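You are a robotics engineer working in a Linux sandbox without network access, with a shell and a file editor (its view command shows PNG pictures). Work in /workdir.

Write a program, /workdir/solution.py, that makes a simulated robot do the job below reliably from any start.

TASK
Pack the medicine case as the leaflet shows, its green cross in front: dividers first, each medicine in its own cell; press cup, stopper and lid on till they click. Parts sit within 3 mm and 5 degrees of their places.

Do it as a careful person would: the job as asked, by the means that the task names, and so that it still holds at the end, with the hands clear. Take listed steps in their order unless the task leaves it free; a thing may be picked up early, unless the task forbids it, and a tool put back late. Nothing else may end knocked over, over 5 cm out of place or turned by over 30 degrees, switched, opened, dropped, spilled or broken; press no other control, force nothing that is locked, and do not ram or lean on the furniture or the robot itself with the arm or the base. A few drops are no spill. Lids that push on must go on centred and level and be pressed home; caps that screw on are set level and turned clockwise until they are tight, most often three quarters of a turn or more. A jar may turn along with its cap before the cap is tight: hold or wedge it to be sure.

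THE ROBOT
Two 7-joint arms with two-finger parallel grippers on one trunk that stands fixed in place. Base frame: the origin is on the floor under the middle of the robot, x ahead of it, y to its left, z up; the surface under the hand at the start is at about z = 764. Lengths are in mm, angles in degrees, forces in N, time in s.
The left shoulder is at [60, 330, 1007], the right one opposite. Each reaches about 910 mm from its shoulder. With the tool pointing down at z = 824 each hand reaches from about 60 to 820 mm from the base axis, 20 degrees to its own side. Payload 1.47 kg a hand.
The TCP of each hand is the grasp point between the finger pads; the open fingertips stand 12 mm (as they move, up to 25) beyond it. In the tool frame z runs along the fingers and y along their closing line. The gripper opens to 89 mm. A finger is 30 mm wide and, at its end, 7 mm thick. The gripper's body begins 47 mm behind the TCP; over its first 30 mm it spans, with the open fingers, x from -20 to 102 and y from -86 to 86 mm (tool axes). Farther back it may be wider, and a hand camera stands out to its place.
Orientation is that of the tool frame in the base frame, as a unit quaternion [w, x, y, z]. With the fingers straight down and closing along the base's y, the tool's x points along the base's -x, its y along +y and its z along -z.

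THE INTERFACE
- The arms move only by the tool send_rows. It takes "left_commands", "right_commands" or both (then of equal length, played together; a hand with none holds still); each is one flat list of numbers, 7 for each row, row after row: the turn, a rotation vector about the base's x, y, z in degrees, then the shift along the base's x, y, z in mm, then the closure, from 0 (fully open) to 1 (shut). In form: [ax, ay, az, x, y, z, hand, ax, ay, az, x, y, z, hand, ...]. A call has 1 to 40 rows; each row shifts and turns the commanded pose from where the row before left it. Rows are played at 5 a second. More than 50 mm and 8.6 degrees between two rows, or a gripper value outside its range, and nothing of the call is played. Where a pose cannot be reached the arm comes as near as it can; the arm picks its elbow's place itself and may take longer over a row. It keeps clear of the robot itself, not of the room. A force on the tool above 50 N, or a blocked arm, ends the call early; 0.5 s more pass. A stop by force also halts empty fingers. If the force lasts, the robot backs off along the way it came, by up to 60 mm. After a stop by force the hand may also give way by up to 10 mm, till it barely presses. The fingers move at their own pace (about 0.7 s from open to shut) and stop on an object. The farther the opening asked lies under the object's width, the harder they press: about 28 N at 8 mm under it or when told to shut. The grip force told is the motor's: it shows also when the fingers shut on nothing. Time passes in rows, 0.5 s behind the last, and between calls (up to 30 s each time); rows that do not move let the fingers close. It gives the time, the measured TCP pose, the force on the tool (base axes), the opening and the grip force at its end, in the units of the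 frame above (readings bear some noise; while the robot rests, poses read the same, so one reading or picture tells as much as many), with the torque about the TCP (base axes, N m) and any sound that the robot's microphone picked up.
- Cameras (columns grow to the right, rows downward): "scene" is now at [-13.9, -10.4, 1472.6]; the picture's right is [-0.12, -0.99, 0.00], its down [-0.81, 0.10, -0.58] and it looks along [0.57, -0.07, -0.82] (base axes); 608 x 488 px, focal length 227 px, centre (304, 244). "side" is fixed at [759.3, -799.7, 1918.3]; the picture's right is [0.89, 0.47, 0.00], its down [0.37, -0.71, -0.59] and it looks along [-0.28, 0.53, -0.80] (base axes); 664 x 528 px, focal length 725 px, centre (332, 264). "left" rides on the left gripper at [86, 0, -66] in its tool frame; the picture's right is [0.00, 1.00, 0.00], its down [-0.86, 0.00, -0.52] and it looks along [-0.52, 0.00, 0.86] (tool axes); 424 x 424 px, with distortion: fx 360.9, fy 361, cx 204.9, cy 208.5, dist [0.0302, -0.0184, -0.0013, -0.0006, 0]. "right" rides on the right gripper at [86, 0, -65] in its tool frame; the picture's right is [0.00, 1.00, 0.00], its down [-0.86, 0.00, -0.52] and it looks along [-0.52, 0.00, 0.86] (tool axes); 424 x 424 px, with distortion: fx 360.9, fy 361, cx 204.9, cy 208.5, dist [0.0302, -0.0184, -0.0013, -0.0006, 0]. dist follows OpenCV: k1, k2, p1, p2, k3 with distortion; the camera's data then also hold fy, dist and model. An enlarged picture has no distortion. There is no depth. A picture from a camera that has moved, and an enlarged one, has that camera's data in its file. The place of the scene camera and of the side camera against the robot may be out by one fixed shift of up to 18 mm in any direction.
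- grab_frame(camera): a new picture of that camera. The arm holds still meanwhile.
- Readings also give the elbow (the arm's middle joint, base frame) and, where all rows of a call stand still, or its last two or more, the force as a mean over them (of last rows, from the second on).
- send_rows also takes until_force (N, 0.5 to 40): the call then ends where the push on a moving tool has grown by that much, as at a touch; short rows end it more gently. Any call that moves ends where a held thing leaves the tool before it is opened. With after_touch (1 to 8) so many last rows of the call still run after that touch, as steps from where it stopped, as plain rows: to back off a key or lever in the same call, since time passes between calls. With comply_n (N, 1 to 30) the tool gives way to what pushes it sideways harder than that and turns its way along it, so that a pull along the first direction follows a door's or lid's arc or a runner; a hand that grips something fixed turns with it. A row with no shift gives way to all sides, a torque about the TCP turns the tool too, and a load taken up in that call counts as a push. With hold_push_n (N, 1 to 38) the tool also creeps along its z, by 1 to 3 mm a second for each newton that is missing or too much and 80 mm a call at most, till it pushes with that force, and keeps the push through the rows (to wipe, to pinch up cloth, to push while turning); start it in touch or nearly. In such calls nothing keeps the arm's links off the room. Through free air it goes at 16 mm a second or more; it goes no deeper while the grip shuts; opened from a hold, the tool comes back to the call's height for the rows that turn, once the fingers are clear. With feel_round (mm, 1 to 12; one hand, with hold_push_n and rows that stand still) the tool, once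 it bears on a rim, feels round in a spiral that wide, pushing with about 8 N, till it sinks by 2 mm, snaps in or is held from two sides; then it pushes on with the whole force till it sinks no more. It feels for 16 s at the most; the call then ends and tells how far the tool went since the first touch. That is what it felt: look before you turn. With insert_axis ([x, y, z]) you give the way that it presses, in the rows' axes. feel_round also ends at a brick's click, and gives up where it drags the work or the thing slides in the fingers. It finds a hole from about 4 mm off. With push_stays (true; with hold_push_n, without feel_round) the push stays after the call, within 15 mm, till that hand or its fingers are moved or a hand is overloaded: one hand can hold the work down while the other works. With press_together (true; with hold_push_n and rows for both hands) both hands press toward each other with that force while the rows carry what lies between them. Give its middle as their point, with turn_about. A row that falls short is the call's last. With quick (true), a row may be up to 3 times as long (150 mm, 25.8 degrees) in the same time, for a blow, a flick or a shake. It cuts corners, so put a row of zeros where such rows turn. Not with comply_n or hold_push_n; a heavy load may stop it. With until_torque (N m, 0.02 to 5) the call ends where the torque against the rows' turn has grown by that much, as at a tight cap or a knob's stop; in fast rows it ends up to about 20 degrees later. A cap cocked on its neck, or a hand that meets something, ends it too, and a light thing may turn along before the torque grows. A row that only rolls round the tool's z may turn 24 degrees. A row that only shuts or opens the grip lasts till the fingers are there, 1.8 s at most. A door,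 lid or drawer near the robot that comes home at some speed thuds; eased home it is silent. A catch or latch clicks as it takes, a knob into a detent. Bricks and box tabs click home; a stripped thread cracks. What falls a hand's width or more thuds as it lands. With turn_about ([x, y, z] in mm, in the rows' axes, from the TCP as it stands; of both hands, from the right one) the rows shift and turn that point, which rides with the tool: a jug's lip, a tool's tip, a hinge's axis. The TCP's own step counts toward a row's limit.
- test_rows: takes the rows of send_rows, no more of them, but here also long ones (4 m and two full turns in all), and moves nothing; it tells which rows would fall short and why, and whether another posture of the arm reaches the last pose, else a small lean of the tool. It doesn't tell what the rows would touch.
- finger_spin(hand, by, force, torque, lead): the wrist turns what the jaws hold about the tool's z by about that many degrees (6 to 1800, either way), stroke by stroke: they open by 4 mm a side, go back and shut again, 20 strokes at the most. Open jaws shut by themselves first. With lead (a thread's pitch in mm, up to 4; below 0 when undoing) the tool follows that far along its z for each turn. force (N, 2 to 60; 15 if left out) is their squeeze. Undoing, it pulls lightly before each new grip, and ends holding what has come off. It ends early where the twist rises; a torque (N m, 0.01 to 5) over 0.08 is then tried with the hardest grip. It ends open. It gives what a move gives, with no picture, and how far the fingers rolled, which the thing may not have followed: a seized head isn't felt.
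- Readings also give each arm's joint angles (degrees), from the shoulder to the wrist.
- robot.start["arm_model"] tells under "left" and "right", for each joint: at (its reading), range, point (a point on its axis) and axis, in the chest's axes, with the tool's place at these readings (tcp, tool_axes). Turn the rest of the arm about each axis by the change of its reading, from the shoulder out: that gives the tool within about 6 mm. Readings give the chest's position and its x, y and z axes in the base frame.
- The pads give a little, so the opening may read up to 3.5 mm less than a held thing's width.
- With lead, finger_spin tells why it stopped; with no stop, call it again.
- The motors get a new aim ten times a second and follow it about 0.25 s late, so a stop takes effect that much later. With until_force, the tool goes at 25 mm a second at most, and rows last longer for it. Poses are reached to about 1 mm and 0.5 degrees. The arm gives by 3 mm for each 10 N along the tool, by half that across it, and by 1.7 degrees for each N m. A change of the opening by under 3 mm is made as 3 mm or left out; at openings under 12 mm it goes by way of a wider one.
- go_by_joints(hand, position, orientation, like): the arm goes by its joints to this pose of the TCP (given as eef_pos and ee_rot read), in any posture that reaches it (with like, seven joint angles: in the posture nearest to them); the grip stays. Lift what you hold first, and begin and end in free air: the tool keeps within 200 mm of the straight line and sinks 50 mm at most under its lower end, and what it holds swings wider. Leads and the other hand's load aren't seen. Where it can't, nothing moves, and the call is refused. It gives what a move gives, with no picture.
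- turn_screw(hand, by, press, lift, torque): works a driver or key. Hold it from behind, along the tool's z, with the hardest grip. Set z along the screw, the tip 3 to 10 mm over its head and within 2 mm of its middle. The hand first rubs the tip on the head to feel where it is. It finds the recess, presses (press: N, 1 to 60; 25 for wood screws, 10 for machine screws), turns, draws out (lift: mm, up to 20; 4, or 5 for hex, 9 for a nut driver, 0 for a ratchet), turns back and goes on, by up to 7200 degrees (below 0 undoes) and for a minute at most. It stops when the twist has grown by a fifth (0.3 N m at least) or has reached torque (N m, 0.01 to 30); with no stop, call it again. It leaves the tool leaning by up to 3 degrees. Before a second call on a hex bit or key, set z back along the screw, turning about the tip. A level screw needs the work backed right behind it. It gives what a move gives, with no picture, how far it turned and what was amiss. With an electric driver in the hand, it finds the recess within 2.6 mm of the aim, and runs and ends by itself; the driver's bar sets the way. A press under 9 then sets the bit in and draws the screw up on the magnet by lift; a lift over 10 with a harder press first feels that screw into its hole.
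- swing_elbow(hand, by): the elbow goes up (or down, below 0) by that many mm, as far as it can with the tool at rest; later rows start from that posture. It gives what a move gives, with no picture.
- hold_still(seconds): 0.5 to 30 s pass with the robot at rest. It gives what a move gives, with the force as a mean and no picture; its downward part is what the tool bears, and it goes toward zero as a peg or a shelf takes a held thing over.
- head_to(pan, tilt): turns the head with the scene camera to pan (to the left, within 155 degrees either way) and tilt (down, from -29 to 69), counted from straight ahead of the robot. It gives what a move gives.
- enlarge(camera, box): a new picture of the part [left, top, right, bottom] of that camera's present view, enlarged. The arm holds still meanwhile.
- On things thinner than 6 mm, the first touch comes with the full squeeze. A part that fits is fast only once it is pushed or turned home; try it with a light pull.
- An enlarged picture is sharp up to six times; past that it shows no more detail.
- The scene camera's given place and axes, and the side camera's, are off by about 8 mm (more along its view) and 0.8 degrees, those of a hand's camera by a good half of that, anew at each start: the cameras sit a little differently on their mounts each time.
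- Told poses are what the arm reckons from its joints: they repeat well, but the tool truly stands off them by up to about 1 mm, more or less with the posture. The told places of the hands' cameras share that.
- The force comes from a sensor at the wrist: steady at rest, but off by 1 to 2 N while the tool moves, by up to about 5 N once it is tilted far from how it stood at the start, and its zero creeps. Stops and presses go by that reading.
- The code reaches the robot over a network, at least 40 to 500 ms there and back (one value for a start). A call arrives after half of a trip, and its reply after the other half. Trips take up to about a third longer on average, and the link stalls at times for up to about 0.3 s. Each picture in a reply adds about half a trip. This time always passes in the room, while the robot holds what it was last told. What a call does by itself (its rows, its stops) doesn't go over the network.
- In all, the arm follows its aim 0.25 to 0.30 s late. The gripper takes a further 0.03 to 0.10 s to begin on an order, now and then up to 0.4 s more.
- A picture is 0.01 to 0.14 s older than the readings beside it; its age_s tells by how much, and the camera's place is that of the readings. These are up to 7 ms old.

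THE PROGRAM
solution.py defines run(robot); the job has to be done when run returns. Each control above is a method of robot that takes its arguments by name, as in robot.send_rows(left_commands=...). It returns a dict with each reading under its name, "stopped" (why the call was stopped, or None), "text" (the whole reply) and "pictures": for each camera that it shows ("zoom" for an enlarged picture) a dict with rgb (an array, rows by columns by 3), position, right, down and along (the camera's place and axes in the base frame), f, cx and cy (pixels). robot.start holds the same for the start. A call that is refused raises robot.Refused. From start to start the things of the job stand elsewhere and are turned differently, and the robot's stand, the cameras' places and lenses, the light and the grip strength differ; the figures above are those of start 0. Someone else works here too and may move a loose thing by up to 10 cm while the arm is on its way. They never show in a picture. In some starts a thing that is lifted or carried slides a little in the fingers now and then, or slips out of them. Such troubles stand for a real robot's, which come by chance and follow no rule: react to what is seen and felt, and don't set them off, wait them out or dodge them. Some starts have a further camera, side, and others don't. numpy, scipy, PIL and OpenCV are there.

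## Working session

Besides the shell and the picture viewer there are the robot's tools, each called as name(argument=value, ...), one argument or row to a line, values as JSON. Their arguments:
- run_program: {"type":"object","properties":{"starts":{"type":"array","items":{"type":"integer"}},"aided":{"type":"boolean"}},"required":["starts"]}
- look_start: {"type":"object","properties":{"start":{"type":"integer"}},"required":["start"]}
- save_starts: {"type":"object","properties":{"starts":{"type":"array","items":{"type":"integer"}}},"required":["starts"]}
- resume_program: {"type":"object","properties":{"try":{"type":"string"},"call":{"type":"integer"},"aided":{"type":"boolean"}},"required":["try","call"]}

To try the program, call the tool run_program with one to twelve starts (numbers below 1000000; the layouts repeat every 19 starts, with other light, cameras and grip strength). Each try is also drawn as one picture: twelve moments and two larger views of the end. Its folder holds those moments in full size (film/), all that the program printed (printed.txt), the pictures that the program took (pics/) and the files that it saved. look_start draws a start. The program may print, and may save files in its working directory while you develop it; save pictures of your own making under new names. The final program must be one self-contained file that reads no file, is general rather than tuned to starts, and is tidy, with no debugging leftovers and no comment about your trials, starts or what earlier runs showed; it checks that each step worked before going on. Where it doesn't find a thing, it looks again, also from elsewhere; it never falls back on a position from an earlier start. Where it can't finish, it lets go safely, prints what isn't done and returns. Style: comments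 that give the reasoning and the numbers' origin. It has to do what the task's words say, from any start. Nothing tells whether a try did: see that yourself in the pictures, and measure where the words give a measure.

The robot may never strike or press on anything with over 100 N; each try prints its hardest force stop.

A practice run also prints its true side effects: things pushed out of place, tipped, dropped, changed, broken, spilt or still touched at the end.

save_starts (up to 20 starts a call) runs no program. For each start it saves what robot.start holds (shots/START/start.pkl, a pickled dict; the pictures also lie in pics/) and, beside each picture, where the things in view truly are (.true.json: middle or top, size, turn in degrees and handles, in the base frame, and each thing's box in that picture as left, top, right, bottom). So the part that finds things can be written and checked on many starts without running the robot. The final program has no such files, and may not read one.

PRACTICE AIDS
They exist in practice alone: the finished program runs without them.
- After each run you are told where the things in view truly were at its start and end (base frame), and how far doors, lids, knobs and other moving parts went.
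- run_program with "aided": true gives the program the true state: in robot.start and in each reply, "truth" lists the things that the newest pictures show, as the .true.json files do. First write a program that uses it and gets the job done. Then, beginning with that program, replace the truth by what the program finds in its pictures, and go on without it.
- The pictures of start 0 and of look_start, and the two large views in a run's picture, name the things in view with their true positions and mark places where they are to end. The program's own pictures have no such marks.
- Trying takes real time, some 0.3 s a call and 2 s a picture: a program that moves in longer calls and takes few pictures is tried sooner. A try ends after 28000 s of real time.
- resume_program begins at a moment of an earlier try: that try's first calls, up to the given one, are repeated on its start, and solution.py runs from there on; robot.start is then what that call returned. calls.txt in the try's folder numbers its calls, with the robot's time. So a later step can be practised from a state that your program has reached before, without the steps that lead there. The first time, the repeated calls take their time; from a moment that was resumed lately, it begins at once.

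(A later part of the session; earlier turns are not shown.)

```bash
cd /workdir; cat src/g_cell.py
```

```text
# ----------------------------------------------------------------- getting about and looking

TABLE = 764.0               # as the task tells; only the first look for the case counts on it
CLEAR = 15.0                # what free travel keeps from everything
LINK_RADIUS = 58.0

# Other people's things stand round the work, so the hands keep out of these blocks (case's frame):
# baskets on the left, odds and ends behind, and tools, a tool box and a cloth on the right.
CLUTTER = Shape(box(3000, (540, 1500), (-500, 200)), box((330, 1500), (540, 1500), (-500, 450)),
                box((400, 1500), 3000, (-500, 300)), box((110, 1500), (-1500, -470), (-500, 35)),
                box((230, 1500), (-1500, -660), (-500, 300)), box(3000, (-1500, -680), (-500, 60)))
WORK_AREA = box((-200, 340), (-600, 490), (-100, 200))      # the board, and as far as a part may roll

# Spots to look down on, so close that two views show each part; farther out if one is missing.
SURVEY = [(130, 270), (-30, 220), (130, 60), (-70, -10),
          (-60, -170), (170, -190), (60, -290), (170, -400), (-60, -330), (-40, -480)]
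WIDER = [(0, 0), (280, -300), (70, -530), (-110, 350), (220, 350), (40, 420)]


def case_in(view, level, starts=()):
    """The case's pose in one view, and how well it fits: a pale oblong with dark wood round it."""
    grain, yaws = 3.0, range(-90, 90, 6)
    xs, ys = np.meshgrid(np.arange(250, 900, grain), np.arange(-450, 450, grain), indexing="ij")
    pixels = view.project(np.dstack([xs, ys, np.full(xs.shape, level + RIM)]))
    pale = sample(view.rgb.min(2), pixels) * view.contains(pixels)
    offsets, scores, starts = np.dstack(np.mgrid[-48:49, -48:49]) * grain, [], list(starts)
    for yaw in yaws:
        beyond = (np.abs(offsets @ turn(Z, yaw)[:2, :2]) - CASE.points.max(0)[:2]).max(2)
        inside, ring = beyond < 0, (beyond > 6) & (beyond < 30)
        scores.append(cv2.filter2D(pale, -1, np.float32(inside / inside.sum() - ring / ring.sum())))
    scores = np.array(scores)
    for _ in range(3):      # the leaflet and the robot's shoulders are pale as well
        k, i, j = np.unravel_index(scores.argmax(), scores.shape)
        scores[:, np.hypot(xs - xs[i, j], ys - ys[i, j]) < 90] = 0
        starts += [pose([xs[i, j], ys[i, j], level], turn(Z, yaws[k] + more)) for more in (-4, 4)]
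    rough = [fit(CASE, T, [view], free(14, 14, 1, 5))[0] for T in starts]
    return max((fit(CASE, T, [view], free(2, 3, 1, 1)) for T in rough), key=lambda item: item[1])


class Workcell:
    """What is known of the scene, and the means to move about in it and to look at it."""

    def __init__(self, robot):
        self.link = Link(robot)
        self.arms = [Arm(self.link, "left"), Arm(self.link, "right")]
        self.parts = leaflet_steps()
        self.case = None        # its pose, with x pointing away from the robot
        self.front = None       # half a turn if the green cross is on its far wall, else none
        self.furniture = []
        self.parked_bodies = {arm: arm.body(arm.posture(self.parked(arm))) for arm in self.arms}

    @property
    def table(self):
        return self.case[2, 3] - BOARD_STEP

    def other(self, arm):
        return self.arms[arm is self.arms[0]]

    def arms_by_distance(self, point):
        return sorted(self.arms, key=lambda arm: np.linalg.norm(arm.shoulder - point))

    def things(self, *without):
        """All that is known to stand on the table."""
        without += tuple(arm.held for arm in self.arms)
        return ([(CASE, self.case)] + self.furniture
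                + [part.thing for part in self.parts if part.pose is not None and part not in without])

    def obstacles(self, *without):
        return [(GROUND, self.case), (CLUTTER, self.case)] + self.things(*without)

    # ---- travel

    def room(self, arm, T, joints, obstacles, opening=None, enough=CLEAR):
        """How near the arm at T comes to the obstacles; with its load, unless `opening` is given."""
        points = gripper(round(opening or arm.opening))[2]
        if arm.held and not opening:
            points = np.vstack([points, apply(arm.in_hand, arm.held.shape.surface)])
        bones = arm.bones(joints)[1:4]
        along = np.vstack([np.linspace(a, b, n) for a, b, n in zip(bones, bones[1:], (9, 3))])
        enough = clearance(along, obstacles, enough + LINK_RADIUS) - LINK_RADIUS
        return clearance(apply(T, points), obstacles, enough)

    def is_clear(self, arm, way, ends, obstacles):
        """Whether there is room at each (pose, joints) of a way. Close to the way's `ends`, each
        a point with the room that the arm has there, it can't be much more than that."""
        def needed(T):
            return min(CLEAR, *(room - 1.5 + 0.06 * np.linalg.norm(T[:3, 3] - end) for end, room in ends))

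        return all(self.room(arm, T, joints, obstacles) >= needed(T) for T, joints in way)

    def follow(self, arm, keys, obstacles):
        """Goes through the key poses, evenly in the joints, if that way is clear; else False."""
        postures = [arm.posture(T, margin=0) for T in keys]
        if postures[0] is None:
            postures[0] = arm.reading("joint angles")
        if any(joints is None for joints in postures):
            return False
        ends = [(keys[k][:3, 3], self.room(arm, keys[k], postures[k], obstacles)) for k in (0, -1)]
        legs = [arm.way(*leg) for leg in zip(postures, postures[1:], keys[1:])]
        if not self.is_clear(arm, sum(legs, []), ends, obstacles):
            return False
        for leg, end, T in zip(legs, postures[1:], keys[1:]):
            # Under rows the arm picks its own elbow, and on a long way winds itself up. So it goes
            # by its joints, in hops short enough to leave the robot no cause for a detour.
            way, change = arm.way(arm.reading("joint angles"), end, T), end - arm.reading("joint angles")
            if np.abs(change).max() > 20 and self.is_clear(arm, way, ends, obstacles):
                for hop in np.array_split(range(len(way)), int(np.abs(change[:6]).max() / 40) + 1):
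                    if not arm.go_by_joints(*way[hop[-1]]):
                        arm.move(*[way[k][0] for k in hop])
            else:
                arm.move(*[T for T, _ in leg])
        return True

    def routes(self, arm, goal):
        """Ways to the goal, as key poses: straight, then ever higher, then by the arm's own side."""
        def raised(T, height):
            T = shifted(T, Z * max(height - T[2, 3], 0))
            inward = unit((arm.shoulder - T[:3, 3]) * [1, 1, 0])
            return shifted(T, inward * 1.3 * max(arm.stretch(T) - LONGEST_REACH, 0))

        yield [arm.aim, goal]
        heights = self.case[2, 3] + np.array([105, 130, 155, 180, 205, 240, 310])
        for height in heights[0 if arm.held else 2:]:
            if height > min(arm.aim[2, 3], goal[2, 3]):
                yield [arm.aim, raised(arm.aim, height), raised(goal, height), goal]
        for height in heights[-3:]:
            hub = pose([380, arm.side * 280, height], pointing_down(0))
            yield [arm.aim, raised(arm.aim, height), hub, raised(goal, height), goal]

    def travel(self, arm, goal, alone=True):
        """Takes the arm to the goal through free air; if it is to be `alone`, parks the other first."""
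        if alone:
            self.park(self.other(arm))
        obstacles = self.obstacles() + [self.other(arm).body()]
        if not any(self.follow(arm, keys, obstacles) for keys in self.routes(arm, goal)):
            raise Trouble(f"there is no clear way for the {arm.name} arm")

    def park(self, arm):
        """Parks the arm; if the other one blocks it, that one goes first."""
        other, goal = self.other(arm), self.parked(arm)
        if np.allclose(arm.aim, goal, atol=0.1):
            return
        with contextlib.suppress(Trouble):
            return self.travel(arm, goal, alone=False)
        with contextlib.suppress(Trouble):
            self.travel(other, self.parked(other), alone=False)
            return self.travel(arm, goal, alone=False)
        # The models of the arms are generous; the robot itself knows best how near they may come.
        if not any(self.follow(arm, keys, self.obstacles()) for keys in self.routes(arm, goal)):
            arm.move(shifted(arm.aim, Z * 40), step=5, touch=6)
            raise Trouble(f"the {arm.name} arm could not be parked")

    @staticmethod
    def parked(arm):
        """High at the arm's own side, out of the head camera's view and the other arm's way."""
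        return pose([330, arm.side * 470, 1090], pointing_down(arm.side * 20))

    # ---- pictures

    def picture(self, arm, zoom=1.0):
        """The middle of the hand camera's view; an enlarged picture comes without distortion."""
        edge = round(212 * (1 - 1 / max(zoom, 1)))
        reply = self.link.call("enlarge", camera=arm.name, box=[edge, edge, 424 - edge, 424 - edge])
        grippers = [(gripper(round(a.opening))[a is not arm], a.pose) for a in self.arms]
        return View(reply["pictures"]["zoom"], arm.camera, grippers)

    def face(self, arm, points, distance, slant, cost=lambda sight: 0, screens=(), beside=()):
        """Turns the arm's camera on the points from about `slant` degrees off the vertical.

        Of the poses in reach it takes the one that needs little motion, has few of the points
        behind the `screens`, and has a low `cost` for its line of sight. The other arm is parked
        for it, unless `beside` tells the room that it takes up.
        """
        middle, options = (points.min(0) + points.max(0)) / 2, []
        obstacles = self.obstacles() + list(beside or [self.parked_bodies[self.other(arm)]])
        for yaw, lean in itertools.product(range(0, 360, 15), range(-24, 70, 11)):
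            R = pointing_down(yaw, lean)
            sight = R @ CAMERA_ALONG
            T = pose(middle - sight * distance - R @ CAMERA_AT, R)
            if arm.stretch(T) < LONGEST_REACH:
                step = difference(T, arm.aim)
                options.append((((angle_between(sight, -Z) - slant) / 18) ** 2 + cost(sight)
                                + np.linalg.norm(step[:3]) / 500 + np.linalg.norm(step[3:]) / 200
                                + 4 * hidden(middle - sight * distance, points, screens, 0).mean(), T))
        tries = 0
        for _, T in sorted(options, key=lambda item: item[0]):
            joints = arm.posture(T)
            if joints is not None and self.room(arm, T, joints, obstacles, enough=30) >= 30:
                try:
                    return self.travel(arm, T, alone=not beside)
                except Trouble:
                    tries += 1
                    if tries == 4:
                        break
        raise Trouble(f"the {arm.name} camera has no place to look from")

    def look_down_on(self, spot):
        """A wide view of a spot on the table, by the nearer hand."""
        point = np.r_[spot[:2], self.case[2, 3]]
        arm = self.arms_by_distance(point)[0]
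        self.open_wide(arm)
        self.face(arm, point[None], 400, 10)
        return self.picture(arm)

    # ---- learning the scene

    def get_ready(self):
        """Parks the arms, finds the case and the leaflet, and calibrates the hand cameras."""
        for arm in self.arms:
            arm.open_to(FULL_OPENING)
            arm.move(pose(self.parked(arm)[:3, 3], arm.aim[:3, :3]))
            arm.go_by_joints(self.parked(arm), arm.posture(self.parked(arm)))
        head = self.find_case()
        self.find_leaflet(head)
        views, poses = zip(*[look for arm in self.arms for look in self.look_at_case(arm)])
        seen_by_head, self.case = self.case, calibrate(CASE, views, poses)
        for arm in self.arms:
            arm.aim = arm.camera.offset @ arm.aim
        head.camera.offset = self.case @ inverse(seen_by_head)
        self.find_leaflet(head)
        self.front = max((pose(R=turn(Z, yaw)) for yaw in (0, 180)), key=lambda front: max(
            sample(v.mask("green"), v.project(apply(self.case @ front, CROSS))[None]).mean() for v in views))

    def find_case(self):
        """Finds the case roughly, with the head camera, and returns that view."""
        for pan, box_ in ((0, [130, 120, 480, 400]), (20, [100, 90, 510, 420]), (-20, [100, 90, 510, 420])):
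            self.link.call("head_to", pan=pan, tilt=50)
            view = View(self.link.call("enlarge", camera="scene", box=box_)["pictures"]["zoom"],
                        Camera("scene"))
            T, edges = case_in(view, TABLE + BOARD_STEP)
            if edges > 0.45:
                self.case = pose(T[:3, 3], turn(Z, heading(T[:3, 0])))
                view.camera.white, view.masks = self.white_in([view], [T]), {}
                return view
        raise Trouble("the case was not found")

    @staticmethod
    def white_in(views, poses):
        """The colour of the empty case's floor."""
        floor = Shape(box(60, 150, (4, 5)))
        return np.median(np.vstack([view.rgb[view.silhouette([(floor, T)]) > 0]
                                    for view, T in zip(views, poses)]), axis=0)

    def find_leaflet(self, view):
        """The leaflet's stand is the one tall thing near the parts; it faces the robot from behind."""
        starts = [pose(self.case[:3, 3] + [x, y, -BOARD_STEP])
                  for x in (330, 370, 410) for y in range(-90, 100, 45)]
        fits = [fit(LEAFLET, T, [view], free(24, 0, 0, 7)) for T in starts]
        T = max(fits, key=lambda item: item[1])[0]
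        self.furniture = [(LEAFLET, fit(LEAFLET, T, [view], free(4, 2, 0.5, 2))[0])]

    def look_at_case(self, arm):
        """Views of the empty case from all round, each with the case's pose as it shows there."""
        middle = apply(self.case, Z * 15)
        ahead, views, poses = heading(middle - arm.shoulder), [], []
        for yaw, lean in ((140, 0), (75, 10), (0, 50), (0, 20), (-75, 15), (-140, 5)):
            for more in (0, 10, -10, 20, -20):
                R = pointing_down(ahead + arm.side * yaw, lean + more)
                T = pose(middle - R @ (CAMERA_ALONG * 300 + CAMERA_AT), R)
                joints = arm.posture(T)
                if joints is not None and self.room(arm, T, joints, self.obstacles(), enough=50) >= 50:
                    self.travel(arm, T)
                    view = self.picture(arm, 1.2 if views else 1)
                    T, edges = case_in(view, TABLE + BOARD_STEP, poses + [self.case])
                    self.note("calib", None, T[:3, 3], round(edges * 100))
                    if edges > 0.66:
                        views.append(view)
                        poses.append(T)
                        middle = apply(T, Z * 15)
                    break
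        if len(views) < 3:
            raise Trouble(f"the {arm.name} camera could not be calibrated")
        arm.camera.white = self.white_in(views, poses)
        self.park(arm)
        return zip(views, poses)

    def follow_case(self, views, more=()):
        """The case has some 3 mm of play, which is also how thick its walls are: try all round."""
        others = self.things()[1:] + list(more)
        fits = [fit(CASE, shifted(self.case, by), views, free(2.5, 0.7, 0, 0.6), others)
                for by in (0 * X, 3 * X, -3 * X, 3 * Y, -3 * Y)]
        T, edges = max(fits, key=lambda item: item[1])
        if edges > 0.6:
            for part in self.parts:     # what is in it has come along
                if part.packed and part.pose is not None:
                    part.pose = T @ inverse(self.case) @ part.pose
            self.case = T
            for view in views:      # so that all is measured against the case, whichever arm looks
                seen, edges = fit(CASE, T, [view], free(1.5, 1, 0, 0.3), others, search=False)
                if edges > 0.6:
                    view.error = T @ inverse(seen) @ view.error

    # ---- finding the parts

    def closer_fit(self, part, T, views):
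        """The best Sighting of the part about the pose T, however it may stand, lie or lean."""
        others = self.things(part)
        starts = guesses(part, apply(T, part.marker.middle), views, others, self.case, True)
        return best_fit(part, [T] + [T for _, T in starts], views, others)

    def sighting(self, part, views, reach):
        """The likeliest Sighting of the part within `reach` of where it was last seen, if any."""
        def worth(s):       # what only one view shows is less sure: pale patches pass for white parts
            return merit(s) + 0.15 * min(s.seen, 2)

        others = self.things(part)
        known = [t for t in self.things() if t[0] is not CASE or part.colour == "white"]
        spots, found = list(part.ruled_out), []
        for view in views:
            for near in blobs(part, view, known, self.case[2, 3] + 0.8 * part.marker.middle[2]):
                if (all(np.linalg.norm((near - spot)[:2]) > 20 for spot in spots)
                        and (reach is None or np.linalg.norm(near - part.last_seen) < reach)
                        and WORK_AREA.distance(apply(inverse(self.case), near)) < 0):
                    spots.append(near)
                    found += guesses(part, near, views, others, self.case, False)[:1]
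        starts = [T for score, T in sorted(found, key=lambda item: -item[0]) if score > 0.33]
        sightings = [best_fit(part, [T], views, others) for T in starts[:4] + part.hunches]
        sightings = [s for s in sightings if s.seen > 0.5 and not impossible(part, s, others, self.case)]
        best = max(sightings, key=worth, default=None)
        if best and 0.6 < merit(best) < 1.0:
            best = max(best, self.closer_fit(part, best.pose, views), key=worth)
        return best

    def adopt(self, part, sighting):
        self.note("stock", part, sighting)
        part.pose, part.last_seen = sighting.pose, apply(sighting.pose, part.shape.middle)
        part.hunches = []
        part.sure = 9 if tilt(part.pose) < 30 and not part.fell else 0    # nobody stands it on its head

    def take_stock(self, views):
        """Looks for the loose parts in these views: the missing ones, and any that has been moved.

        Known things are blanked out, so the order runs from the plainest to those that a piece of
        another part could pass for.
        """
        loose = [p for p in self.parts if not p.packed and all(p is not a.held for a in self.arms)]
        for part in sorted(loose, key=lambda p: (p.colour == "white", -p.shape.radius)):
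            others, least, reach = self.things(part), 0.78, None
            if part.pose is not None:
                old = judge(part, part.pose, views, others)
                if merit(old) < 0.6 and old.seen > 0.5:
                    old = best_fit(part, [part.pose], views, others)
                if old.seen > 0.9 and old.colour < 0.15 and old.edges < 0.35:
                    part.pose = None
                else:
                    least, reach = max(1.0, merit(old) + 0.1), 130      # things get moved by 100 mm
            if part.pose is None or old.seen > 0.3:
                best = self.sighting(part, views, reach)
                if best and merit(best) > least:
                    self.adopt(part, best)
                    self.add_rack(part, views)

    def add_rack(self, part, views):
        """A divider can't stand by itself: where one does from the first, there is a rack."""
        if part.rack and not part.tried and tilt(part.pose) < 12:
            T = pose([*part.pose[:2, 3], self.case[2, 3]], turn(Z, heading(part.pose[:3, 0])))
            part.pose = fit(part.shape, T, views, free(4, 0, 0, 2), [(part.rack, T)])[0]
            self.furniture = [t for t in self.furniture if t[0] is not part.rack] + [(part.rack, part.pose)]

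    def search(self, part):
        """Looks for a missing part, from where it was last seen outward.

        Only when nothing clearly is the part, is a faint likeness worth a closer look.
        """
        last = self.case[:3, 3] if part.last_seen is None else part.last_seen
        spots = [last] + [apply(self.case, [*spot, 0]) for spot in SURVEY + WIDER]
        views, found = [], []
        for spot in sorted(spots, key=lambda spot: np.linalg.norm((spot - last)[:2])):
            with contextlib.suppress(Trouble):
                views.append(self.look_down_on(spot))
                self.take_stock(views[-4:])
                if part.pose is not None:
                    return
                found += filter(None, [self.sighting(part, views[-4:], None)])
        if found:       # and what falls comes down near where it was let go
            return self.adopt(part, max(found, key=lambda s: merit(s) - np.linalg.norm(s.pose[:3, 3] - last) / 900))
        part.ruled_out = []
        raise Trouble(f"the {part.name} was not found")

    def look_round(self, points, distance, count, screens, cost=lambda sight: 0, zoom=1.0):
        """Views of the points from `count` different sides, by the nearer hand."""
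        arm, views = self.arms_by_distance(points.mean(0))[0], []

        def costs(sight):
            return cost(sight) + sum(max(0, 50 - angle_between(sight, v.pose[:3, 2])) for v in views) / 10

        self.open_wide(arm)
        for _ in range(count):
            self.face(arm, points, distance, 33, costs, screens)
            views.append(self.picture(arm, zoom))
        return views

    def measure(self, part):
        """Measures a part from close by; False if it isn't where it was thought to be.

        Two sides are enough, unless it is in doubt which way up the part is.
        """
        def cost(sight):    # not edge on, and not from where it could not be made out before
            return ((part.kind == "divider") * 6 * max(0, 0.35 - abs(sight @ part.pose[:3, 0]))
                    + sum(max(0, 30 - angle_between(sight, vain)) for vain in part.vain_sights) / 20)

        near = apply(part.pose, part.marker.middle)
        views = self.look_round(apply(part.pose, part.shape.surface[::7]), 200 + 1.1 * part.shape.radius,
                                2 if part.sure > 0.2 else 4, self.things(part), cost)
        if in_case(self.case, near):
            self.follow_case(views)
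        best, others = self.closer_fit(part, part.pose, views), self.things(part)
        there = (convincing(best) and not impossible(part, best, others, self.case)
                 and sum(merit(judge(part, best.pose, [v], others)) > 0.45 for v in views) >= 2)
        self.note("measure", part, best, there)
        if there:
            part.pose = right_way_up(part, best.pose, views, others)
            part.last_seen, part.ruled_out, part.vain_sights = apply(part.pose, part.shape.middle), [], []
            if tilt(part.pose) != tilt(best.pose): self.note("flipped", part, tilt(part.pose), round(part.sure, 2))
        else:
            part.pose, part.hunches = None, []
            part.ruled_out += [near] * (merit(best) < 0.8)
            part.vain_sights += [view.pose[:3, 2] for view in views]
        self.take_stock(views)
        return there

    def open_wide(self, arm):
        """Opens the empty fingers out of the camera's view, higher up if there is no room here."""
        for rise in (0, 30, 60) * (arm.asked < FULL_OPENING - 1):
            T = shifted(arm.aim, Z * rise)
            joints = arm.posture(T, margin=0)
            if joints is not None and self.room(arm, T, joints, self.obstacles(), FULL_OPENING) > 8:
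                if rise:
                    arm.move(T)
                return arm.open_to(FULL_OPENING)

    def locate(self, part):
        for _ in range(6):
            if part.pose is None:
                self.search(part)
            if self.measure(part):
                return
        raise Trouble(f"the {part.name} could not be measured")

    def find_strays(self):
        """A part that isn't known can't be kept clear of: looks once for each that is missing."""
        for part in self.parts:
            if part.pose is None and not part.packed and not part.missed:
                try:
                    self.locate(part)
                except Trouble:
                    part.missed = True

    def note(self, *what):
        pass
```

```bash
cd /workdir; sed -n 1,330p src/h_job.py
```

```text
# ------------------------------------------------------------------------- choosing the grip

HOVER = 45.0                # takes the fingertips clear of any part that they held
APART = 170.0               # from so far back along its tool, a hand comes to the other one

# A tool pose at a part: its cost, the pose, the part's pose (as turned) and the fingers' opening.
Stance = collections.namedtuple("Stance", "cost tool at opening")
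# How to move a part: the arm, its hold, its Stance for taking, and where the part is to go.
Plan = collections.namedtuple("Plan", "cost arm hold take goal")


def way_out(tool):
    """Upward, as nearly as the fingers can go without moving sideways against the part."""
    return unit(Z - tool[:3, 1] * tool[2, 1])


def lean_cost(tools):
    """A tool works best pointing down and closing level; past 76 and 46 degrees it is no use."""
    lean = np.degrees(np.arccos(np.clip(-tools[..., 2, 2], -1, 1)))
    slope = np.degrees(np.arcsin(np.clip(np.abs(tools[..., 2, 1]), 0, 1)))
    return np.where((lean < 76) & (slope < 46), (lean / 22) ** 1.5 + (slope / 10) ** 2, np.inf)


def alike(part, T):
    """The poses that the part's symmetry makes the same as T."""
    if part.kind == "round" and tilt(T) > 0.5:      # so that at one of them the fingers close level
        T = T @ pose(R=turn(Z, heading(T[2, :2])))
    return T @ part.symmetries


def resting(part, R, spot):
    """The part turned by R, with its middle over the spot and its lowest point as high as that."""
    middle = R @ part.shape.middle
    return pose(spot - [middle[0], middle[1], (part.shape.points @ R[2]).min()], R)


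class Planner(Workcell):

    def goal(self, part):
        return (self.case @ self.front if part.base is None else part.base.pose) @ part.goal

    def stance(self, arm, part, T, hold, grip, obstacles, bound=np.inf, lift=HOVER):
        """The best Stance, if one costs less than `bound`, to have the part at T in this grip."""
        ats = alike(part, T)
        costs, best = lean_cost(ats @ grip), None
        fences = [(CLUTTER, self.case), self.parked_bodies[self.other(arm)]]
        for k in np.argsort(costs):
            if costs[k] >= bound:
                break
            tool = ats[k] @ grip
            joints = arm.posture(tool)
            if joints is None:
                continue
            # What has been tried before is less promising than something new.
            cost = costs[k] + arm.strain(tool, joints) + 1.5 * sum(
                np.linalg.norm(difference(tool, earlier)) < 12 for earlier in part.tried)
            above = shifted(tool, way_out(tool) * lift)
            joints_above = arm.posture(above) if cost < bound else None
            if joints_above is None or self.room(arm, above, joints_above, fences, 60, 25) < 25:
                continue
            # The fingers open 9 mm a side where they can, else less; while the opening is small,
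            # their tips stand lower.
            for extra, penalty in ((18, 0), (9, 1), (5, 2.5)):
                opening, room = min(max(hold.width + extra, 14), FULL_OPENING), 6
                for rise, width in ((0, hold.width), (0, opening), (20, opening), (40, opening)):
                    if room > 1.2 and cost + penalty + 0.5 * (6 - room) < bound:
                        T = shifted(tool, way_out(tool) * rise)
                        room = self.room(arm, T, joints, obstacles, width, room)
                if room > 1.2 and cost + penalty + 0.5 * (6 - room) < bound:
                    best = Stance(cost + penalty + 0.5 * (6 - room), tool, ats[k], opening)
                    bound = best.cost
        return best

    def plans(self, part, T, goals, arms):
        """For each goal that the part can be brought to from T, the best Plan; None is mid-air."""
        obstacles, ats = self.obstacles(part), alike(part, T)
        ways = [(hold.cost + 3 * (arm is not arms[0]), arm, hold, grip)
                for arm in arms for hold, grip in part.grips]
        floor = np.array([cost + lean_cost(ats @ grip).min() for cost, _, _, grip in ways])

        @functools.lru_cache(maxsize=None)
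        def take(k):
            return self.stance(ways[k][1], part, T, *ways[k][2:], obstacles)

        for goal in goals:
            best, bound = None, np.inf
            least = floor + [0 if goal is None else lean_cost(alike(part, goal) @ w[3]).min() for w in ways]
            for k in np.argsort(least):
                if least[k] >= bound:
                    break
                if take(k):
                    cost, arm, hold, grip = ways[k]
                    cost += take(k).cost
                    if goal is not None:
                        put = self.stance(arm, part, goal, hold, grip, obstacles, bound - cost, lift=100)
                        cost += put.cost if put else np.inf
                    if cost < bound:
                        best, bound = Plan(cost, arm, hold, take(k), goal), cost
            if best:
                yield best

    def free_spots(self, part, near):
        """Points on the board with room round them, the nearest first."""
        things = self.things(part)
        spots = [apply(self.case, [x, y, 0]) for x in range(-70, 190, 35) for y in range(-375, 380, 50)]
        spots = [p for p in spots if clearance(p[None] + Z * 10, things, 150) > part.shape.radius + 15]
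        return sorted(spots, key=lambda p: np.linalg.norm(p - near))

    def ways_home(self, part):
        """Plans that bring the part to its place, or else into a better pose for that, best first."""
        near = apply(part.pose, part.shape.middle)
        arms = self.arms_by_distance(near)
        handy = np.array([480, arms[0].side * 230, near[2]])    # where that arm can lean every way
        spots = self.free_spots(part, (near + handy) / 2)[:28:2]
        direct = list(self.plans(part, part.pose, [self.goal(part)], arms))
        yield from (plan for plan in direct if plan.cost < 9 or tilt(part.pose) < 45)
        if part.kind != "divider":
            for plan in self.plans(part, part.pose, [pose(spot) for spot in spots], arms):
                if any(self.plans(part, plan.goal, [self.goal(part)], arms)):
                    yield plan
        yield from direct
        if part.kind in ("round", "carton") and tilt(part.pose) > 10:
            sides = [turn(Z, yaw) @ turn(axis, 90) for axis in (Y, X) for yaw in range(0, 360, 45)]
            lying = [resting(part, R, spot) for spot in spots[::3] for R in sides]
            for plan in self.plans(part, part.pose, lying, arms):
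                spot = np.r_[apply(plan.goal, part.shape.middle)[:2], self.case[2, 3]]
                if any(self.plans(part, plan.goal, [pose(spot)], arms)):
                    yield plan
            handier = [resting(part, part.pose[:3, :3], spot) for spot in self.free_spots(part, handy)[:8]
                       if np.linalg.norm(spot - handy) < np.linalg.norm(near - handy) - 60]
            yield from self.plans(part, part.pose, handier, arms)
        if tilt(part.pose) > 10:
            yield from self.plans(part, part.pose, [None], arms)

    def meeting(self, giver):
        """Where one hand shall offer its part to the other: its pose, and the other's hold and grip."""
        part, taker, obstacles = giver.held, self.other(giver), self.obstacles()
        hand = [(gripper(round(giver.opening + 18))[1], inverse(giver.in_hand))]
        grips, options = [], []
        for hold, grip in part.grips:
            put = self.stance(taker, part, self.goal(part), hold, grip, obstacles, lift=100)
            grips += [(put.cost + hold.cost, hold, g) for g in part.symmetries @ grip if put and all(
                clearance(apply(g @ pose(-Z * back), gripper(round(width))[2]), hand, 9) > 8
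                for back, width in ((0, hold.width + 18), (HOVER, FULL_OPENING)))]
        # Each hand leans in from its own side, above a free spot.
        middle = np.array([450, 0, self.case[2, 3]])
        spots = self.free_spots(part, middle)[:12:4] + [middle]
        for (k, spot), height, yaw, lean, roll in itertools.product(
                enumerate(spots), (130, 200), (-30, 0, 30), (35, 45, 55), range(0, 360, 30)):
            offer = pose(spot + Z * height, pointing_down(taker.side * 90 + yaw, lean) @ turn(Z, roll))
            for cost, hold, grip in grips:
                tool = offer @ giver.in_hand @ grip
                options.append((cost + k + height / 60 + angle_between(tool[:3, 2], giver.side * Y - Z) / 10,
                                offer, tool, hold, grip))
        for _, offer, tool, hold, grip in sorted(options, key=lambda item: item[0])[:1500]:
            far = tool @ pose(-Z * APART)
            poses = ((giver, offer), (giver, offer @ pose(-Z * APART)), (taker, tool), (taker, far))
            joints = [arm.posture(T) for arm, T in poses]
            if (all(j is not None for j in joints)
                    and all(self.room(arm, T, j, obstacles, enough=25) >= 25 for (arm, T), j in zip(poses, joints))
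                    and self.room(taker, far, joints[3], [giver.body(joints[0])], FULL_OPENING, 25) >= 25):
                return offer, hold, grip
        raise Trouble(f"the {part.name} can't be handed over")


# ---------------------------------------------------------------------------------- the job

NEAR_ENOUGH, STRAIGHT_ENOUGH = 2.0, 3.5     # of the 3 mm and 5 degrees; the rest is for measuring
HARDEST_PUSH = 46.5                         # push fits take up to 45 N; at 50 N the robot stops
ROUNDS_A_PART, ROUNDS_IN_ALL = 16, 100      # a slip and standing the part up again take three


class Job(Planner):

    reviewed = False        # whether the medicines have been checked since anything last fell

    # ---- taking

    def close_on(self, arm, part, hold, stance):
        """Goes in from where the hand hovers and closes the fingers; backs out if that goes wrong."""
        hover = arm.aim
        arm.open_to(stance.opening)
        met = arm.bumps(stance.tool)
        if not met:
            if hold.bite < 0:
                arm.move(stance.tool @ pose(Z * 6), step=1, touch=2.5)
            arm.open_to(hold.width - hold.squeeze)
        self.note("closed", part, met, arm.opening, float(arm.reading("gripper_force")), difference(arm.pose, stance.tool))
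        if met or not arm.grips(hold):
            arm.open_to(stance.opening)
            arm.move(hover, step=15)
            raise Trouble(f"the fingers did not get hold of the {part.name}")
        arm.held, arm.hold, arm.in_hand = part, hold, inverse(arm.aim) @ stance.at

    def take(self, part, plan):
        """Takes the part and lifts it; False if it is the lid, and turns out to be fast on the case."""
        arm, tool = plan.arm, plan.take.tool
        part.tried.append(tool)
        self.open_wide(arm)
        self.travel(arm, shifted(tool, way_out(tool) * HOVER))
        # A last look from just above: someone may have moved it.
        view, others = self.picture(arm), self.things(part)
        seen = judge(part, fit(part.shape, part.pose, [view], free(3, 0.5, 0, 1), others)[0], [view], others)
        self.note("hover", part, seen)
        if merit(seen) < 0.55 or gap_between(part, seen.pose, part.pose) > 3:
            raise Trouble(f"the {part.name} is not where it was")
        self.close_on(arm, part, plan.hold, plan.take)
        part.packed = False
        # The lid weighs 1.3 N, and 7 N with the full case on it.
        if part.kind == "lid" and self.is_home(part, slack=5) and arm.move(shifted(tool, Z * 8), step=1, touch=4.5):
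            arm.move(tool, step=2)
            self.let_go(arm, plan.take.opening)
            return False
        arm.move(shifted(tool, Z * 8), shifted(tool, Z * 16), shifted(tool, Z * HOVER), step=15)
        return True

    def hand_over(self, giver):
        """Passes the held part to the other hand, and returns that arm."""
        part, taker = giver.held, self.other(giver)
        offer, hold, grip = self.meeting(giver)
        self.travel(giver, offer)
        self.open_wide(taker)
        self.travel(taker, offer @ giver.in_hand @ grip @ pose(-Z * APART), alone=False)
        far = taker.aim
        try:
            self.measure_held(giver, self.both_views(giver, zoom=1))
            at = giver.pose @ giver.in_hand
            taker.move(at @ grip @ pose(-Z * HOVER), step=20)
            at = fit(part.shape, at, [self.picture(taker)], free(1.5, 1.5, 0.5, 0.5), self.things())[0]
            self.close_on(taker, part, hold, Stance(0, at @ grip, at, hold.width + 18))
        except Trouble:
            taker.move(far, step=20)
            raise
        giver.held = None
        giver.open_to(giver.hold.width + 18)
        giver.move(giver.aim @ pose(-Z * 20), giver.aim @ pose(-Z * APART), step=20)
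        self.park(giver)
        return taker

    # ---- placing

    def watch(self, arm, goal):
        """Brings the other hand's camera to see the held part from the side; returns its zoom."""
        part, tool = arm.held, goal @ inverse(arm.in_hand)
        points = np.vstack([apply(shifted(goal, Z * z), part.shape.surface[::7]) for z in (part.entry, 80)])
        screens = self.things() + [(gripper(round(arm.opening))[1], shifted(tool, Z * 80))]

        def cost(sight):    # a view along that of the holding hand, or edge on, adds nothing
            return (max(0, 60 - angle_between(sight, tool[:3, :3] @ CAMERA_ALONG)) / 9
                    + (part.kind == "divider") * 12 * max(0, 0.45 - abs(sight @ goal[:3, 0])))

        beside = [arm.body(), arm.body(arm.posture(tool, margin=0))]
        self.open_wide(self.other(arm))
        for distance in (420, 520):
            try:
                self.face(self.other(arm), points, distance, 52, cost, screens, beside)
                return 0.55 * distance / (part.shape.radius + 45)
            except Trouble:
                pass
        return None

    def both_views(self, arm, zoom):
        return [self.picture(arm)] + ([self.picture(self.other(arm), zoom)] if zoom else [])

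    def measure_held(self, arm, views):
        """Finds how the part sits in the fingers now. Between the pads it can slide and swing."""
        part, tool, others = arm.held, arm.pose, self.things()
        freedom = np.kron(np.eye(2), tool[:3, :3]) * [4, 1.2, 4, 1, 5, 1]

        def fitted(in_hand):
            return judge(part, fit(part.shape, tool @ in_hand, views, freedom, others)[0], views, others)

        best = fitted(arm.in_hand)
        slid = difference(inverse(tool) @ best.pose, arm.in_hand)
        if best.edges < 0.5 or np.abs(slid).max() > 2.5:
            pivot = pose(apply(arm.in_hand, arm.hold.point))
            for x, z, swing in itertools.product((-6, 0, 6), (0, 7), (-24, -12, 0, 12, 24)):
                start = nudged(pivot, np.array([x, 0, z, 0, swing, 0])) @ inverse(pivot) @ arm.in_hand
                best = max(best, fitted(start), key=merit)
        self.note("held", part, best, difference(inverse(tool) @ best.pose, arm.in_hand))
        if merit(best) < 0.55 or not arm.grips(arm.hold):
            raise Trouble(f"the {part.name} is not to be seen in the fingers")
        arm.in_hand = inverse(tool) @ best.pose

    def line_up(self, arm, zoom, put, turned):
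        """The tool's pose that sets the held part down truly; `turned` is None for a free spot.

        What the part goes onto is refitted in the same views, so that the arms' errors cancel.
        """
        part, views = arm.held, self.both_views(arm, zoom)
        if turned is not None:
            self.follow_case(views, [(part.shape, arm.pose @ arm.in_hand)])
        self.measure_held(arm, views)
        if turned is None:
            return put.at @ inverse(arm.in_hand)
        if part.base:
            others = self.things(part.base) + [(part.shape, arm.pose @ arm.in_hand)]
            part.base.pose = fit(*part.base.thing, views, free(2, 0.3, 0, 0), others)[0]
        return self.goal(part) @ turned @ inverse(arm.in_hand)

    def slide_down(self, arm, tool, enough):
        """Lowers the held part by feel, till it is less than `enough` above `tool` or gets no farther.

        Where it rubs on its guides, the hand gives way to their push and goes on. Returns the
        height that is left.
        """
        unloaded, left, touch = arm.force, np.inf, 4
        while True:
            arm.move(*[shifted(tool, Z * z) for z in range(5, -6, -1) if z < left], step=2.5, touch=touch)
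            before, left, touch = left, arm.pose[2, 3] - tool[2, 3], 7
            self.note("down", arm.held, left, arm.force - unloaded, difference(arm.pose, tool))
            if left < enough or before - left < 0.7:
                return left
            aside = arm.pose[:3, 3] - tool[:3, 3] + np.clip(0.25 * (arm.force - unloaded), -1, 1)
            tool = shifted(tool, aside * [1, 1, 0])

    def put(self, arm, goal, for_good):
        """Carries the held part over the goal, lines it up by sight, and sets it down by feel."""
        part = arm.held
        put = self.stance(arm, part, goal, arm.hold, inverse(arm.in_hand), self.obstacles(), lift=100)
        if put is None:
            raise Trouble(f"the {part.name} can't be set down the way it is held")
        turned, entry = (inverse(goal) @ put.at, part.entry + 4) if for_good else (None, 8)
        high = next((z for z in range(30, 100, 10) if clearance(
            apply(shifted(put.at, Z * z), part.shape.surface), self.obstacles(), 20) >= 20), 100)
        self.travel(arm, shifted(put.tool, Z * high))
        part.tried.append(put.tool)
        zoom = self.watch(arm, put.at)
```

```bash
cd /workdir; sed -n 330,610p src/h_job.py; cat src/z_harness.py src/z_chaos.py; cat /tmp/c1.py
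```

```text
        zoom = self.watch(arm, put.at)
        tool = self.line_up(arm, zoom, put, turned)
        joints = arm.posture(tool, margin=0.3)
        if joints is None or self.room(arm, tool, joints, self.obstacles(), put.opening) < 0.3:
            raise Trouble(f"the {part.name} has slid too far in the fingers")
        if arm.bumps(shifted(tool, Z * high), shifted(tool, Z * entry)):
            arm.move(shifted(tool, Z * high), step=15)
            raise Trouble(f"the {part.name} met something on its way down")
        clicks, is_divider = self.link.clicks, part.kind == "divider"
        for dither in (0 * X, X, -X, Y, -Y):
            tool = shifted(self.line_up(arm, zoom, put, turned), 0.7 * dither)
            arm.move(shifted(tool, Z * entry))
            unloaded = arm.force[2]
            # A stop within 5 mm is the floor or the seat. A divider that is well into its slots
            # finds the rest of the way once it is let go.
            if self.slide_down(arm, tool, 2.5 if is_divider else 5) < (22 if is_divider else 5):
                break
            arm.move(shifted(arm.aim, Z * (tool[2, 3] + entry - arm.aim[2, 3])), step=10)
        else:
            arm.move(shifted(tool, Z * high), step=15)
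            raise Trouble(f"the {part.name} does not go in")
        if part.clicks and for_good:    # under a harder push it would slide between the pads
            self.press(arm, unloaded, 0.9 * arm.reading("gripper_force"), tool[2, 3] - 3, clicks)
        part.pose = tool @ arm.in_hand
        self.let_go(arm, put.opening)
        if for_good:
            self.open_wide(arm)
            part.clicked = part.clicks and self.link.clicks > clicks    # it may come as the fingers open
            self.inspect([self.joined(part)], self.both_views(arm, zoom))

    def let_go(self, arm, opening):
        arm.held.last_seen = apply(arm.held.pose, arm.held.shape.middle)
        arm.held = None
        arm.open_to(opening)
        arm.move(shifted(arm.aim, way_out(arm.aim) * HOVER), step=10)

    # ---- pressing home

    def press(self, arm, unloaded, most, lowest, clicks):
        """Pushes harder and harder, till a click, `most` N or the height `lowest`; returns the push.

        Under the push the arm gives by 0.3 to 1 mm a newton, and not only upward: left alone it
        would drag the part sideways. So each step allows for what the arm gave at the last.
        """
        at, push = arm.aim, 0.0
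        for _ in range(14):
            if self.link.clicks > clicks or push > most - 1 or at[2, 3] < lowest:
                break
            given = difference(arm.pose, arm.aim)
            if push < 3:
                aim = shifted(arm.aim, -Z * 2.5)
            else:
                aim = nudged(at, -given * min(2 * push, push + 8, most) / push)
            arm.move(aim, aim, step=2)
            at, push = pose([*at[:2, 3], arm.pose[2, 3]], at[:3, :3]), arm.force[2] - unloaded
            self.note("press", None, round(push, 1), round(at[2, 3] - lowest - 4, 1), difference(arm.pose, at), arm.force[:2], self.link.clicks - clicks)
        arm.move(at, step=3)
        return push

    def poke(self, part, points, rise):
        """Brings shut fingertips `rise` over the first of the points; there has to be room for them
        at each. Returns the arm and its pose with the tips at that point."""
        for arm in self.arms_by_distance(points[0]):
            turns = [pointing_down(yaw) for yaw in range(0, 360, 45)]
            for R in sorted(turns, key=lambda R: np.linalg.norm(turn_vector(R @ arm.aim[:3, :3].T))):
                tools = [pose(point + Z * fingertip(0), R) for point in points]
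                postures = [arm.posture(T, margin=0.6) for T in tools + [shifted(tools[0], Z * rise)]]
                if all(joints is not None for joints in postures) and all(
                        self.room(arm, T, joints, self.obstacles(part), 1) > 2
                        for T, joints in zip(tools, postures)):
                    self.travel(arm, shifted(tools[0], Z * rise))
                    arm.open_to(0)
                    return arm, tools[0]
        raise Trouble(f"the fingertips can't get at the {part.name}")

    def press_with_fingertips(self, part):
        arm, tool = self.poke(part, [apply(part.pose, Z * part.shape.points[:, 2].max())], 25)
        unloaded, clicks, part.borne = arm.force[2], self.link.clicks, 0.0
        if arm.move(shifted(tool, Z * -10), step=2, touch=4):
            part.borne = self.press(arm, unloaded, HARDEST_PUSH, tool[2, 3] - 8, clicks)
        arm.move(shifted(tool, Z * 25), step=10)
        part.clicked = self.link.clicks > clicks
        self.joined(part)

    # ---- checking

    def is_home(self, part, slack=0.0):
        """Whether the part is at its place, or no more than `slack` above it."""
        goal = self.goal(part)
        off = apply(part.pose, part.shape.middle) - apply(goal, part.shape.middle)
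        self.note("off", part, off, turn_between(part, part.pose, goal))
        # What sits in slots or has clicked on is held true, and only has to be at the right one.
        # The rest is judged less strictly with each try, as each brings the risk of a slip.
        near = 4.5 if part.kind == "divider" or part.clicks else min(NEAR_ENOUGH + 0.1 * len(part.tried), 2.7)
        if part.kind == "divider":      # its ends are hidden, so it is poorly measured lengthwise
            off -= 0.6 * (off @ goal[:3, 1]) * goal[:3, 1]
        return (np.linalg.norm(off[:2]) < near and -4 < off[2] < 2.8 + slack
                and turn_between(part, part.pose, goal) < STRAIGHT_ENOUGH + slack)

    @staticmethod
    def joined(part):
        """The part, or once it has clicked onto a bottle, that bottle with it."""
        if part.clicked and part.base:
            part.base.join(part)
            return part.base
        return part

    def settle(self, part):
        """Notes whether the part, as just measured, is packed."""
        part.packed = self.is_home(part) and (part.clicked or not part.clicks)

    def inspect(self, parts, views):
        """Checks parts that should be at their places; what isn't surely so gets a closer look."""
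        self.follow_case(views)
        for part in parts:
            seen = best_fit(part, [part.pose], views, self.things(part))
            self.note("inspect", part, seen)
            part.packed = False
            if convincing(seen):
                part.pose = seen.pose
                self.settle(part)

    # ---- trouble

    def set_aside(self, arm):
        """Sets the held part down by feel, as it is held: on a free spot if there is a way to one."""
        part = arm.held
        R = (arm.aim @ arm.in_hand)[:3, :3]
        for spot in self.free_spots(part, arm.aim[:3, 3])[:8]:
            above = resting(part, R, spot + Z * 40) @ inverse(arm.in_hand)
            joints = arm.posture(above)
            if joints is not None and self.room(arm, above, joints, self.obstacles()) >= CLEAR:
                with contextlib.suppress(Trouble):
                    self.travel(arm, above)
                    break
        lowest = apply(arm.aim @ arm.in_hand, part.shape.points)[:, 2].min()
        arm.move(shifted(arm.aim, Z * (self.table - 6 - lowest)), step=3, touch=4)
        part.pose = arm.pose @ arm.in_hand
        self.let_go(arm, arm.hold.width + 12)

    def recover(self):
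        """Frees the hands after trouble. What has slipped out is looked for under the hand."""
        for arm in self.arms:
            if arm.held and arm.grips(arm.hold):
                with contextlib.suppress(Trouble):
                    self.set_aside(arm)
            if arm.held:
                part, arm.held = arm.held, None
                part.hunches = [T for T in (part.pose, self.goal(part))
                                if np.linalg.norm((T - arm.pose)[:2, 3]) < 100]
                part.pose, part.last_seen = None, apply(arm.pose @ arm.in_hand, part.shape.middle)
                part.fell, self.reviewed = True, False
                arm.open_to(arm.hold.width + 12)
                with contextlib.suppress(Trouble):
                    arm.move(shifted(arm.aim, Z * HOVER), step=15)

    def drag(self, part):
        """Draws a fallen divider out into the open, with the fingertips on its face."""
        points, others = apply(part.pose, part.shape.surface), self.things(part)
        middle, rise = points.mean(0), np.ptp(points[:, 2]) / 2
        touching = min(clearance(points + Z, others, 3), 1) - 2
        for spot in self.free_spots(part, middle)[:25]:
            shifts = np.linspace(0, (spot - middle) * [1, 1, 0], 15)
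            if all(clearance(points + Z + shift, others, 3) > touching for shift in shifts):
                with contextlib.suppress(Trouble):
                    arm, tool = self.poke(part, middle + Z * max(rise, 5) + shifts[::2], 45)
                    break
        else:
            raise Trouble(f"there is no way to take the {part.name}")
        part.pose, part.last_seen = None, middle + shifts[-1]
        if arm.move(shifted(tool, Z * (-2 * rise - 10)), step=3, touch=3):
            arm.move(shifted(arm.aim, shifts[-1]), step=5, hold_push_n=4.0)
            arm.aim = arm.pose
        arm.move(shifted(arm.aim, Z * 70), step=15)

    def make_room(self, part):
        """Gets the nearest part away from one that the fingers can't get at."""
        def gap(other):
            return clearance(apply(other.pose, other.shape.surface), [part.thing], 60)

        near = [p for p in self.parts if p is not part and p.pose is not None and gap(p) < 60]
        if part.kind == "divider":
            for other in near:      # the short ones are alike, so another of them may go first
                if other.shape is part.shape and not other.packed and tilt(other.pose) < 10:
                    return self.advance(other)
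            if not in_case(self.case, part.last_seen):
                return self.drag(part)
        for other in sorted((p for p in near if p.kind != "divider"), key=gap)[:3]:
            self.locate(other)
            spots = [pose(spot) for spot in self.free_spots(other, other.last_seen)
                     if np.linalg.norm(spot - part.last_seen) > 150]
            for plan in self.plans(other, other.pose, spots[:14], self.arms_by_distance(other.last_seen)):
                self.take(other, plan)
                return self.put(plan.arm, plan.goal, for_good=False)
        raise Trouble(f"there is no way to take the {part.name}")

    # ---- the steps

    def advance(self, part):
        """Measures the part and does the next thing that it needs."""
        self.find_strays()
        self.locate(part)
        if part.borne and part.borne > HARDEST_PUSH - 2 and self.is_home(part):
            part.clicked = True     # unheard, but no push fit takes more
        self.settle(self.joined(part))
        if part.packed:
            return
        if part.clicks and part.borne is None and self.is_home(part, slack=5):
            return self.press_with_fingertips(part)
        part.clicked, part.borne = False, None
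        plan = next(self.ways_home(part), None)
        if plan is None:
            return self.make_room(part)
        goal = self.goal(part)
        for_good = plan.goal is None or np.allclose(plan.goal, goal)
        self.note("plan", part, plan.arm.name, round(plan.cost, 1), plan.hold.width, for_good, plan.goal is None,
                  round(angle_between(plan.take.tool[:3, 2], -Z)))
        if not self.take(part, plan):
            part.packed = part.clicked = True
        elif plan.goal is None:
            self.put(self.hand_over(plan.arm), goal, for_good)
        else:
            self.put(plan.arm, plan.goal, for_good)

    def review(self):
        """Later work may have shifted the medicines, and the lid will hide them: checks them all."""
        medicines = [p for p in self.parts if p.kind != "divider" and not p.clicks]
        lid = self.parts[-1]
        if lid.fell:
            self.locate(lid)
        if not lid.fell or clearance(apply(lid.pose, LID.surface), [(CASE, self.case)], 9) > 5:
            views = self.look_round(apply(self.case, CASE.points + Z * 30), 340, 3, (), zoom=1.25)
            self.inspect(medicines, views)
        self.reviewed = True

    def pack(self):
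        """Works on the first part that isn't packed, round after round, until none is left."""
        self.get_ready()
        self.take_stock([self.look_down_on(apply(self.case, [*spot, 0])) for spot in SURVEY])
        part, rounds = None, 0
        for _ in range(ROUNDS_IN_ALL):
            waiting = [p for p in self.parts if not p.packed]
            if not waiting:
                return
            # A part that has had to make room for another goes back in after that one.
            if part is not waiting[0] and (part not in waiting or part.kind == "lid"):
                part, rounds = waiting[0], 0
            rounds += 1
            if rounds > ROUNDS_A_PART:
                break
            try:
                if part.kind == "lid" and not self.reviewed:
                    self.review()
                else:
                    self.advance(part)
            except Trouble as trouble:
                print(f"{part.name}: {trouble}")
                self.recover()
        raise Trouble(f"the {part.name} could not be packed")

    def stand_clear(self):
        self.recover()
        for arm in self.arms:
            with contextlib.suppress(Trouble):
                self.park(arm)


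def run(robot):
    job = Job(robot)
    try:
        job.pack()
        print("The case is packed and shut.")
    except Trouble as trouble:
        print(f"Stopped: {trouble}. Not done:", ", ".join(p.name for p in job.parts if not p.packed))
    if job.case is not None:
        job.stand_clear()


# ---- development harness: records every call for offline replay
import pickle as _pickle, time as _time, traceback as _tb
np.set_printoptions(precision=1, suppress=True, linewidth=200)
_run = run
_LIMIT = [2100]
_LOG = open('log.txt', 'w')
class _Rec:
    def __init__(s, robot):
        s.r = robot; s.Refused = robot.Refused; s.start = robot.start; s.log = []; s.tag = ''; s.snaps = []; s.now = 0
    def __getattr__(s, name):
        def f(**kw):
            t0 = _time.time()
            if s.log and s.now > _LIMIT[0]: raise RuntimeError('time limit')
            try: rep = getattr(s.r, name)(**kw)
            except s.Refused as e:
                s.log.append(dict(call=name, kw=kw, refused=str(e), tag=s.tag)); print('  [c%d refused] %s' % (len(s.log), str(e)[:150]), file=_LOG); raise
            s.now = rep.get('t', s.now)
            keep = dict(rep); keep.pop('text', None)
            keep['pictures'] = {c: dict(p, rgb=cv2.imencode('.png', p['rgb'], [cv2.IMWRITE_PNG_COMPRESSION, 1])[1]) for c, p in rep.get('pictures', {}).items()}
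            s.log.append(dict(call=name, kw=kw, reply=keep, tag=s.tag, wall=_time.time() - t0))
            if rep.get('stopped') and 'as much as' not in rep['stopped']: print('  [c%d stopped] %s' % (len(s.log), rep['stopped'][:90]), file=_LOG)
            if rep.get('heard'): print('  [c%d heard] %s' % (len(s.log), rep['heard']), file=_LOG)
            return rep
        return f
def _fmt(x):
    if isinstance(x, Sighting): return 'at %s tilt %.1f e%.2f c%.2f s%.1f' % (x.pose[:3, 3], tilt(x.pose), x.edges, x.colour, x.seen)
    if isinstance(x, float): return '%.1f' % x
    return str(x)
def _note(self, what, part, *more):
    rec = self.link.robot; rec.tag = what + ' ' + (part.name if part else '')
    print('c%d t%.0f %s %s' % (len(rec.log), self.link.readings['t'], rec.tag, ' '.join(map(_fmt, more))), file=_LOG, flush=True)
    rec.snaps.append(dict(i=len(rec.log), tag=rec.tag, case=self.case, front=self.front, furniture=[([q.points for q in s.solids], T) for s, T in self.furniture], more={p.name: (p.sure, list(p.hunches), list(p.tried), p.fell, p.borne) for p in self.parts},
        parts={p.name: (p.pose, p.packed, p.clicked, p.last_seen, list(p.ruled_out)) for p in self.parts},
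        arms=[(a.camera.seat, a.camera.offset, a.camera.white, a.aim, a.asked, a.held and a.held.name, a.hold and tuple(a.hold), a.in_hand) for a in self.arms]))
Workcell.note = _note
_print = print
def print(*a, **k):
    _print(*a, **k)
    if 'file' not in k: _print('>>', *a, file=_LOG, flush=True)
def run(robot):
    rec = _Rec(robot); t0 = _time.time()
    try: _run(rec)
    except Exception: print(_tb.format_exc()[-900:])
    finally:
        _pickle.dump(dict(start=rec.start, log=rec.log, snaps=rec.snaps), open('rec.pkl', 'wb'))
        print('wall %.0f s, cpu %.0f s, %d calls, %d pictures' % (_time.time() - t0, _time.process_time(), len(rec.log), sum(len(e.get('reply', {}).get('pictures', {})) for e in rec.log)))
        _LOG.close()

# ---- development: drops things on purpose, to practise the recovery
import random as _random
_CHAOS = dict(rate=0.0, only=None)
_jobs = []
_init = Workcell.__init__
def _new_init(self, robot): _init(self, robot); _jobs.append(self)
Workcell.__init__ = _new_init
_rng = _random.Random()
_take = Job.take
def _new_take(self, part, plan):
    taken = _take(self, part, plan)
    if not hasattr(self, 'dropped'): self.dropped = collections.Counter(); _rng.seed(str(self.link.robot.start['left_eef_pos']) + str(_CHAOS.get('seed')))
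    self.doom = None
    rate = _CHAOS.get(part.kind, _CHAOS['rate'])
    if _rng.random() < rate and self.dropped[part] < 1 and sum(self.dropped.values()) < _CHAOS.get('most', 3):
        self.doom = _rng.choice([0, _rng.random(), _rng.random(), _rng.random()]); self.dropped[part] += 1
    return taken
Job.take = _new_take
_travel = Workcell.travel
def _new_travel(self, arm, goal, alone=True):
    u = getattr(self, 'doom', None)
    if arm.held and u is not None:
        self.doom = None
        if u > 0:
            p = arm.aim[:3, 3] + (goal[:3, 3] - arm.aim[:3, 3]) * min(1, u * 1.15); R = turn(difference(goal, arm.aim)[3:], min(1, u * 1.15)) @ arm.aim[:3, :3]
            for z in range(0, 120, 15):
                T = pose(p + Z * z, R); j = arm.posture(T, margin=0)
                if j is not None and self.room(arm, T, j, self.obstacles()) >= 15:
                    _travel(self, arm, T, alone); break
        asked = arm.asked; arm.asked = arm.hold.width + 8
        try: arm.move(arm.aim, arm.aim, arm.aim)
        except Trouble: pass
        arm.open_to(asked)
        self.note('CHAOS', arm.held, u, apply(inverse(self.case), arm.pose[:3, 3]))
        raise Trouble('dropped on purpose')
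    return _travel(self, arm, goal, alone)
Workcell.travel = _new_travel
_CHAOS.update(rate=0.36, divider=0.12, lid=0.5, most=5, seed=1)
_LIMIT[0]=3200
```

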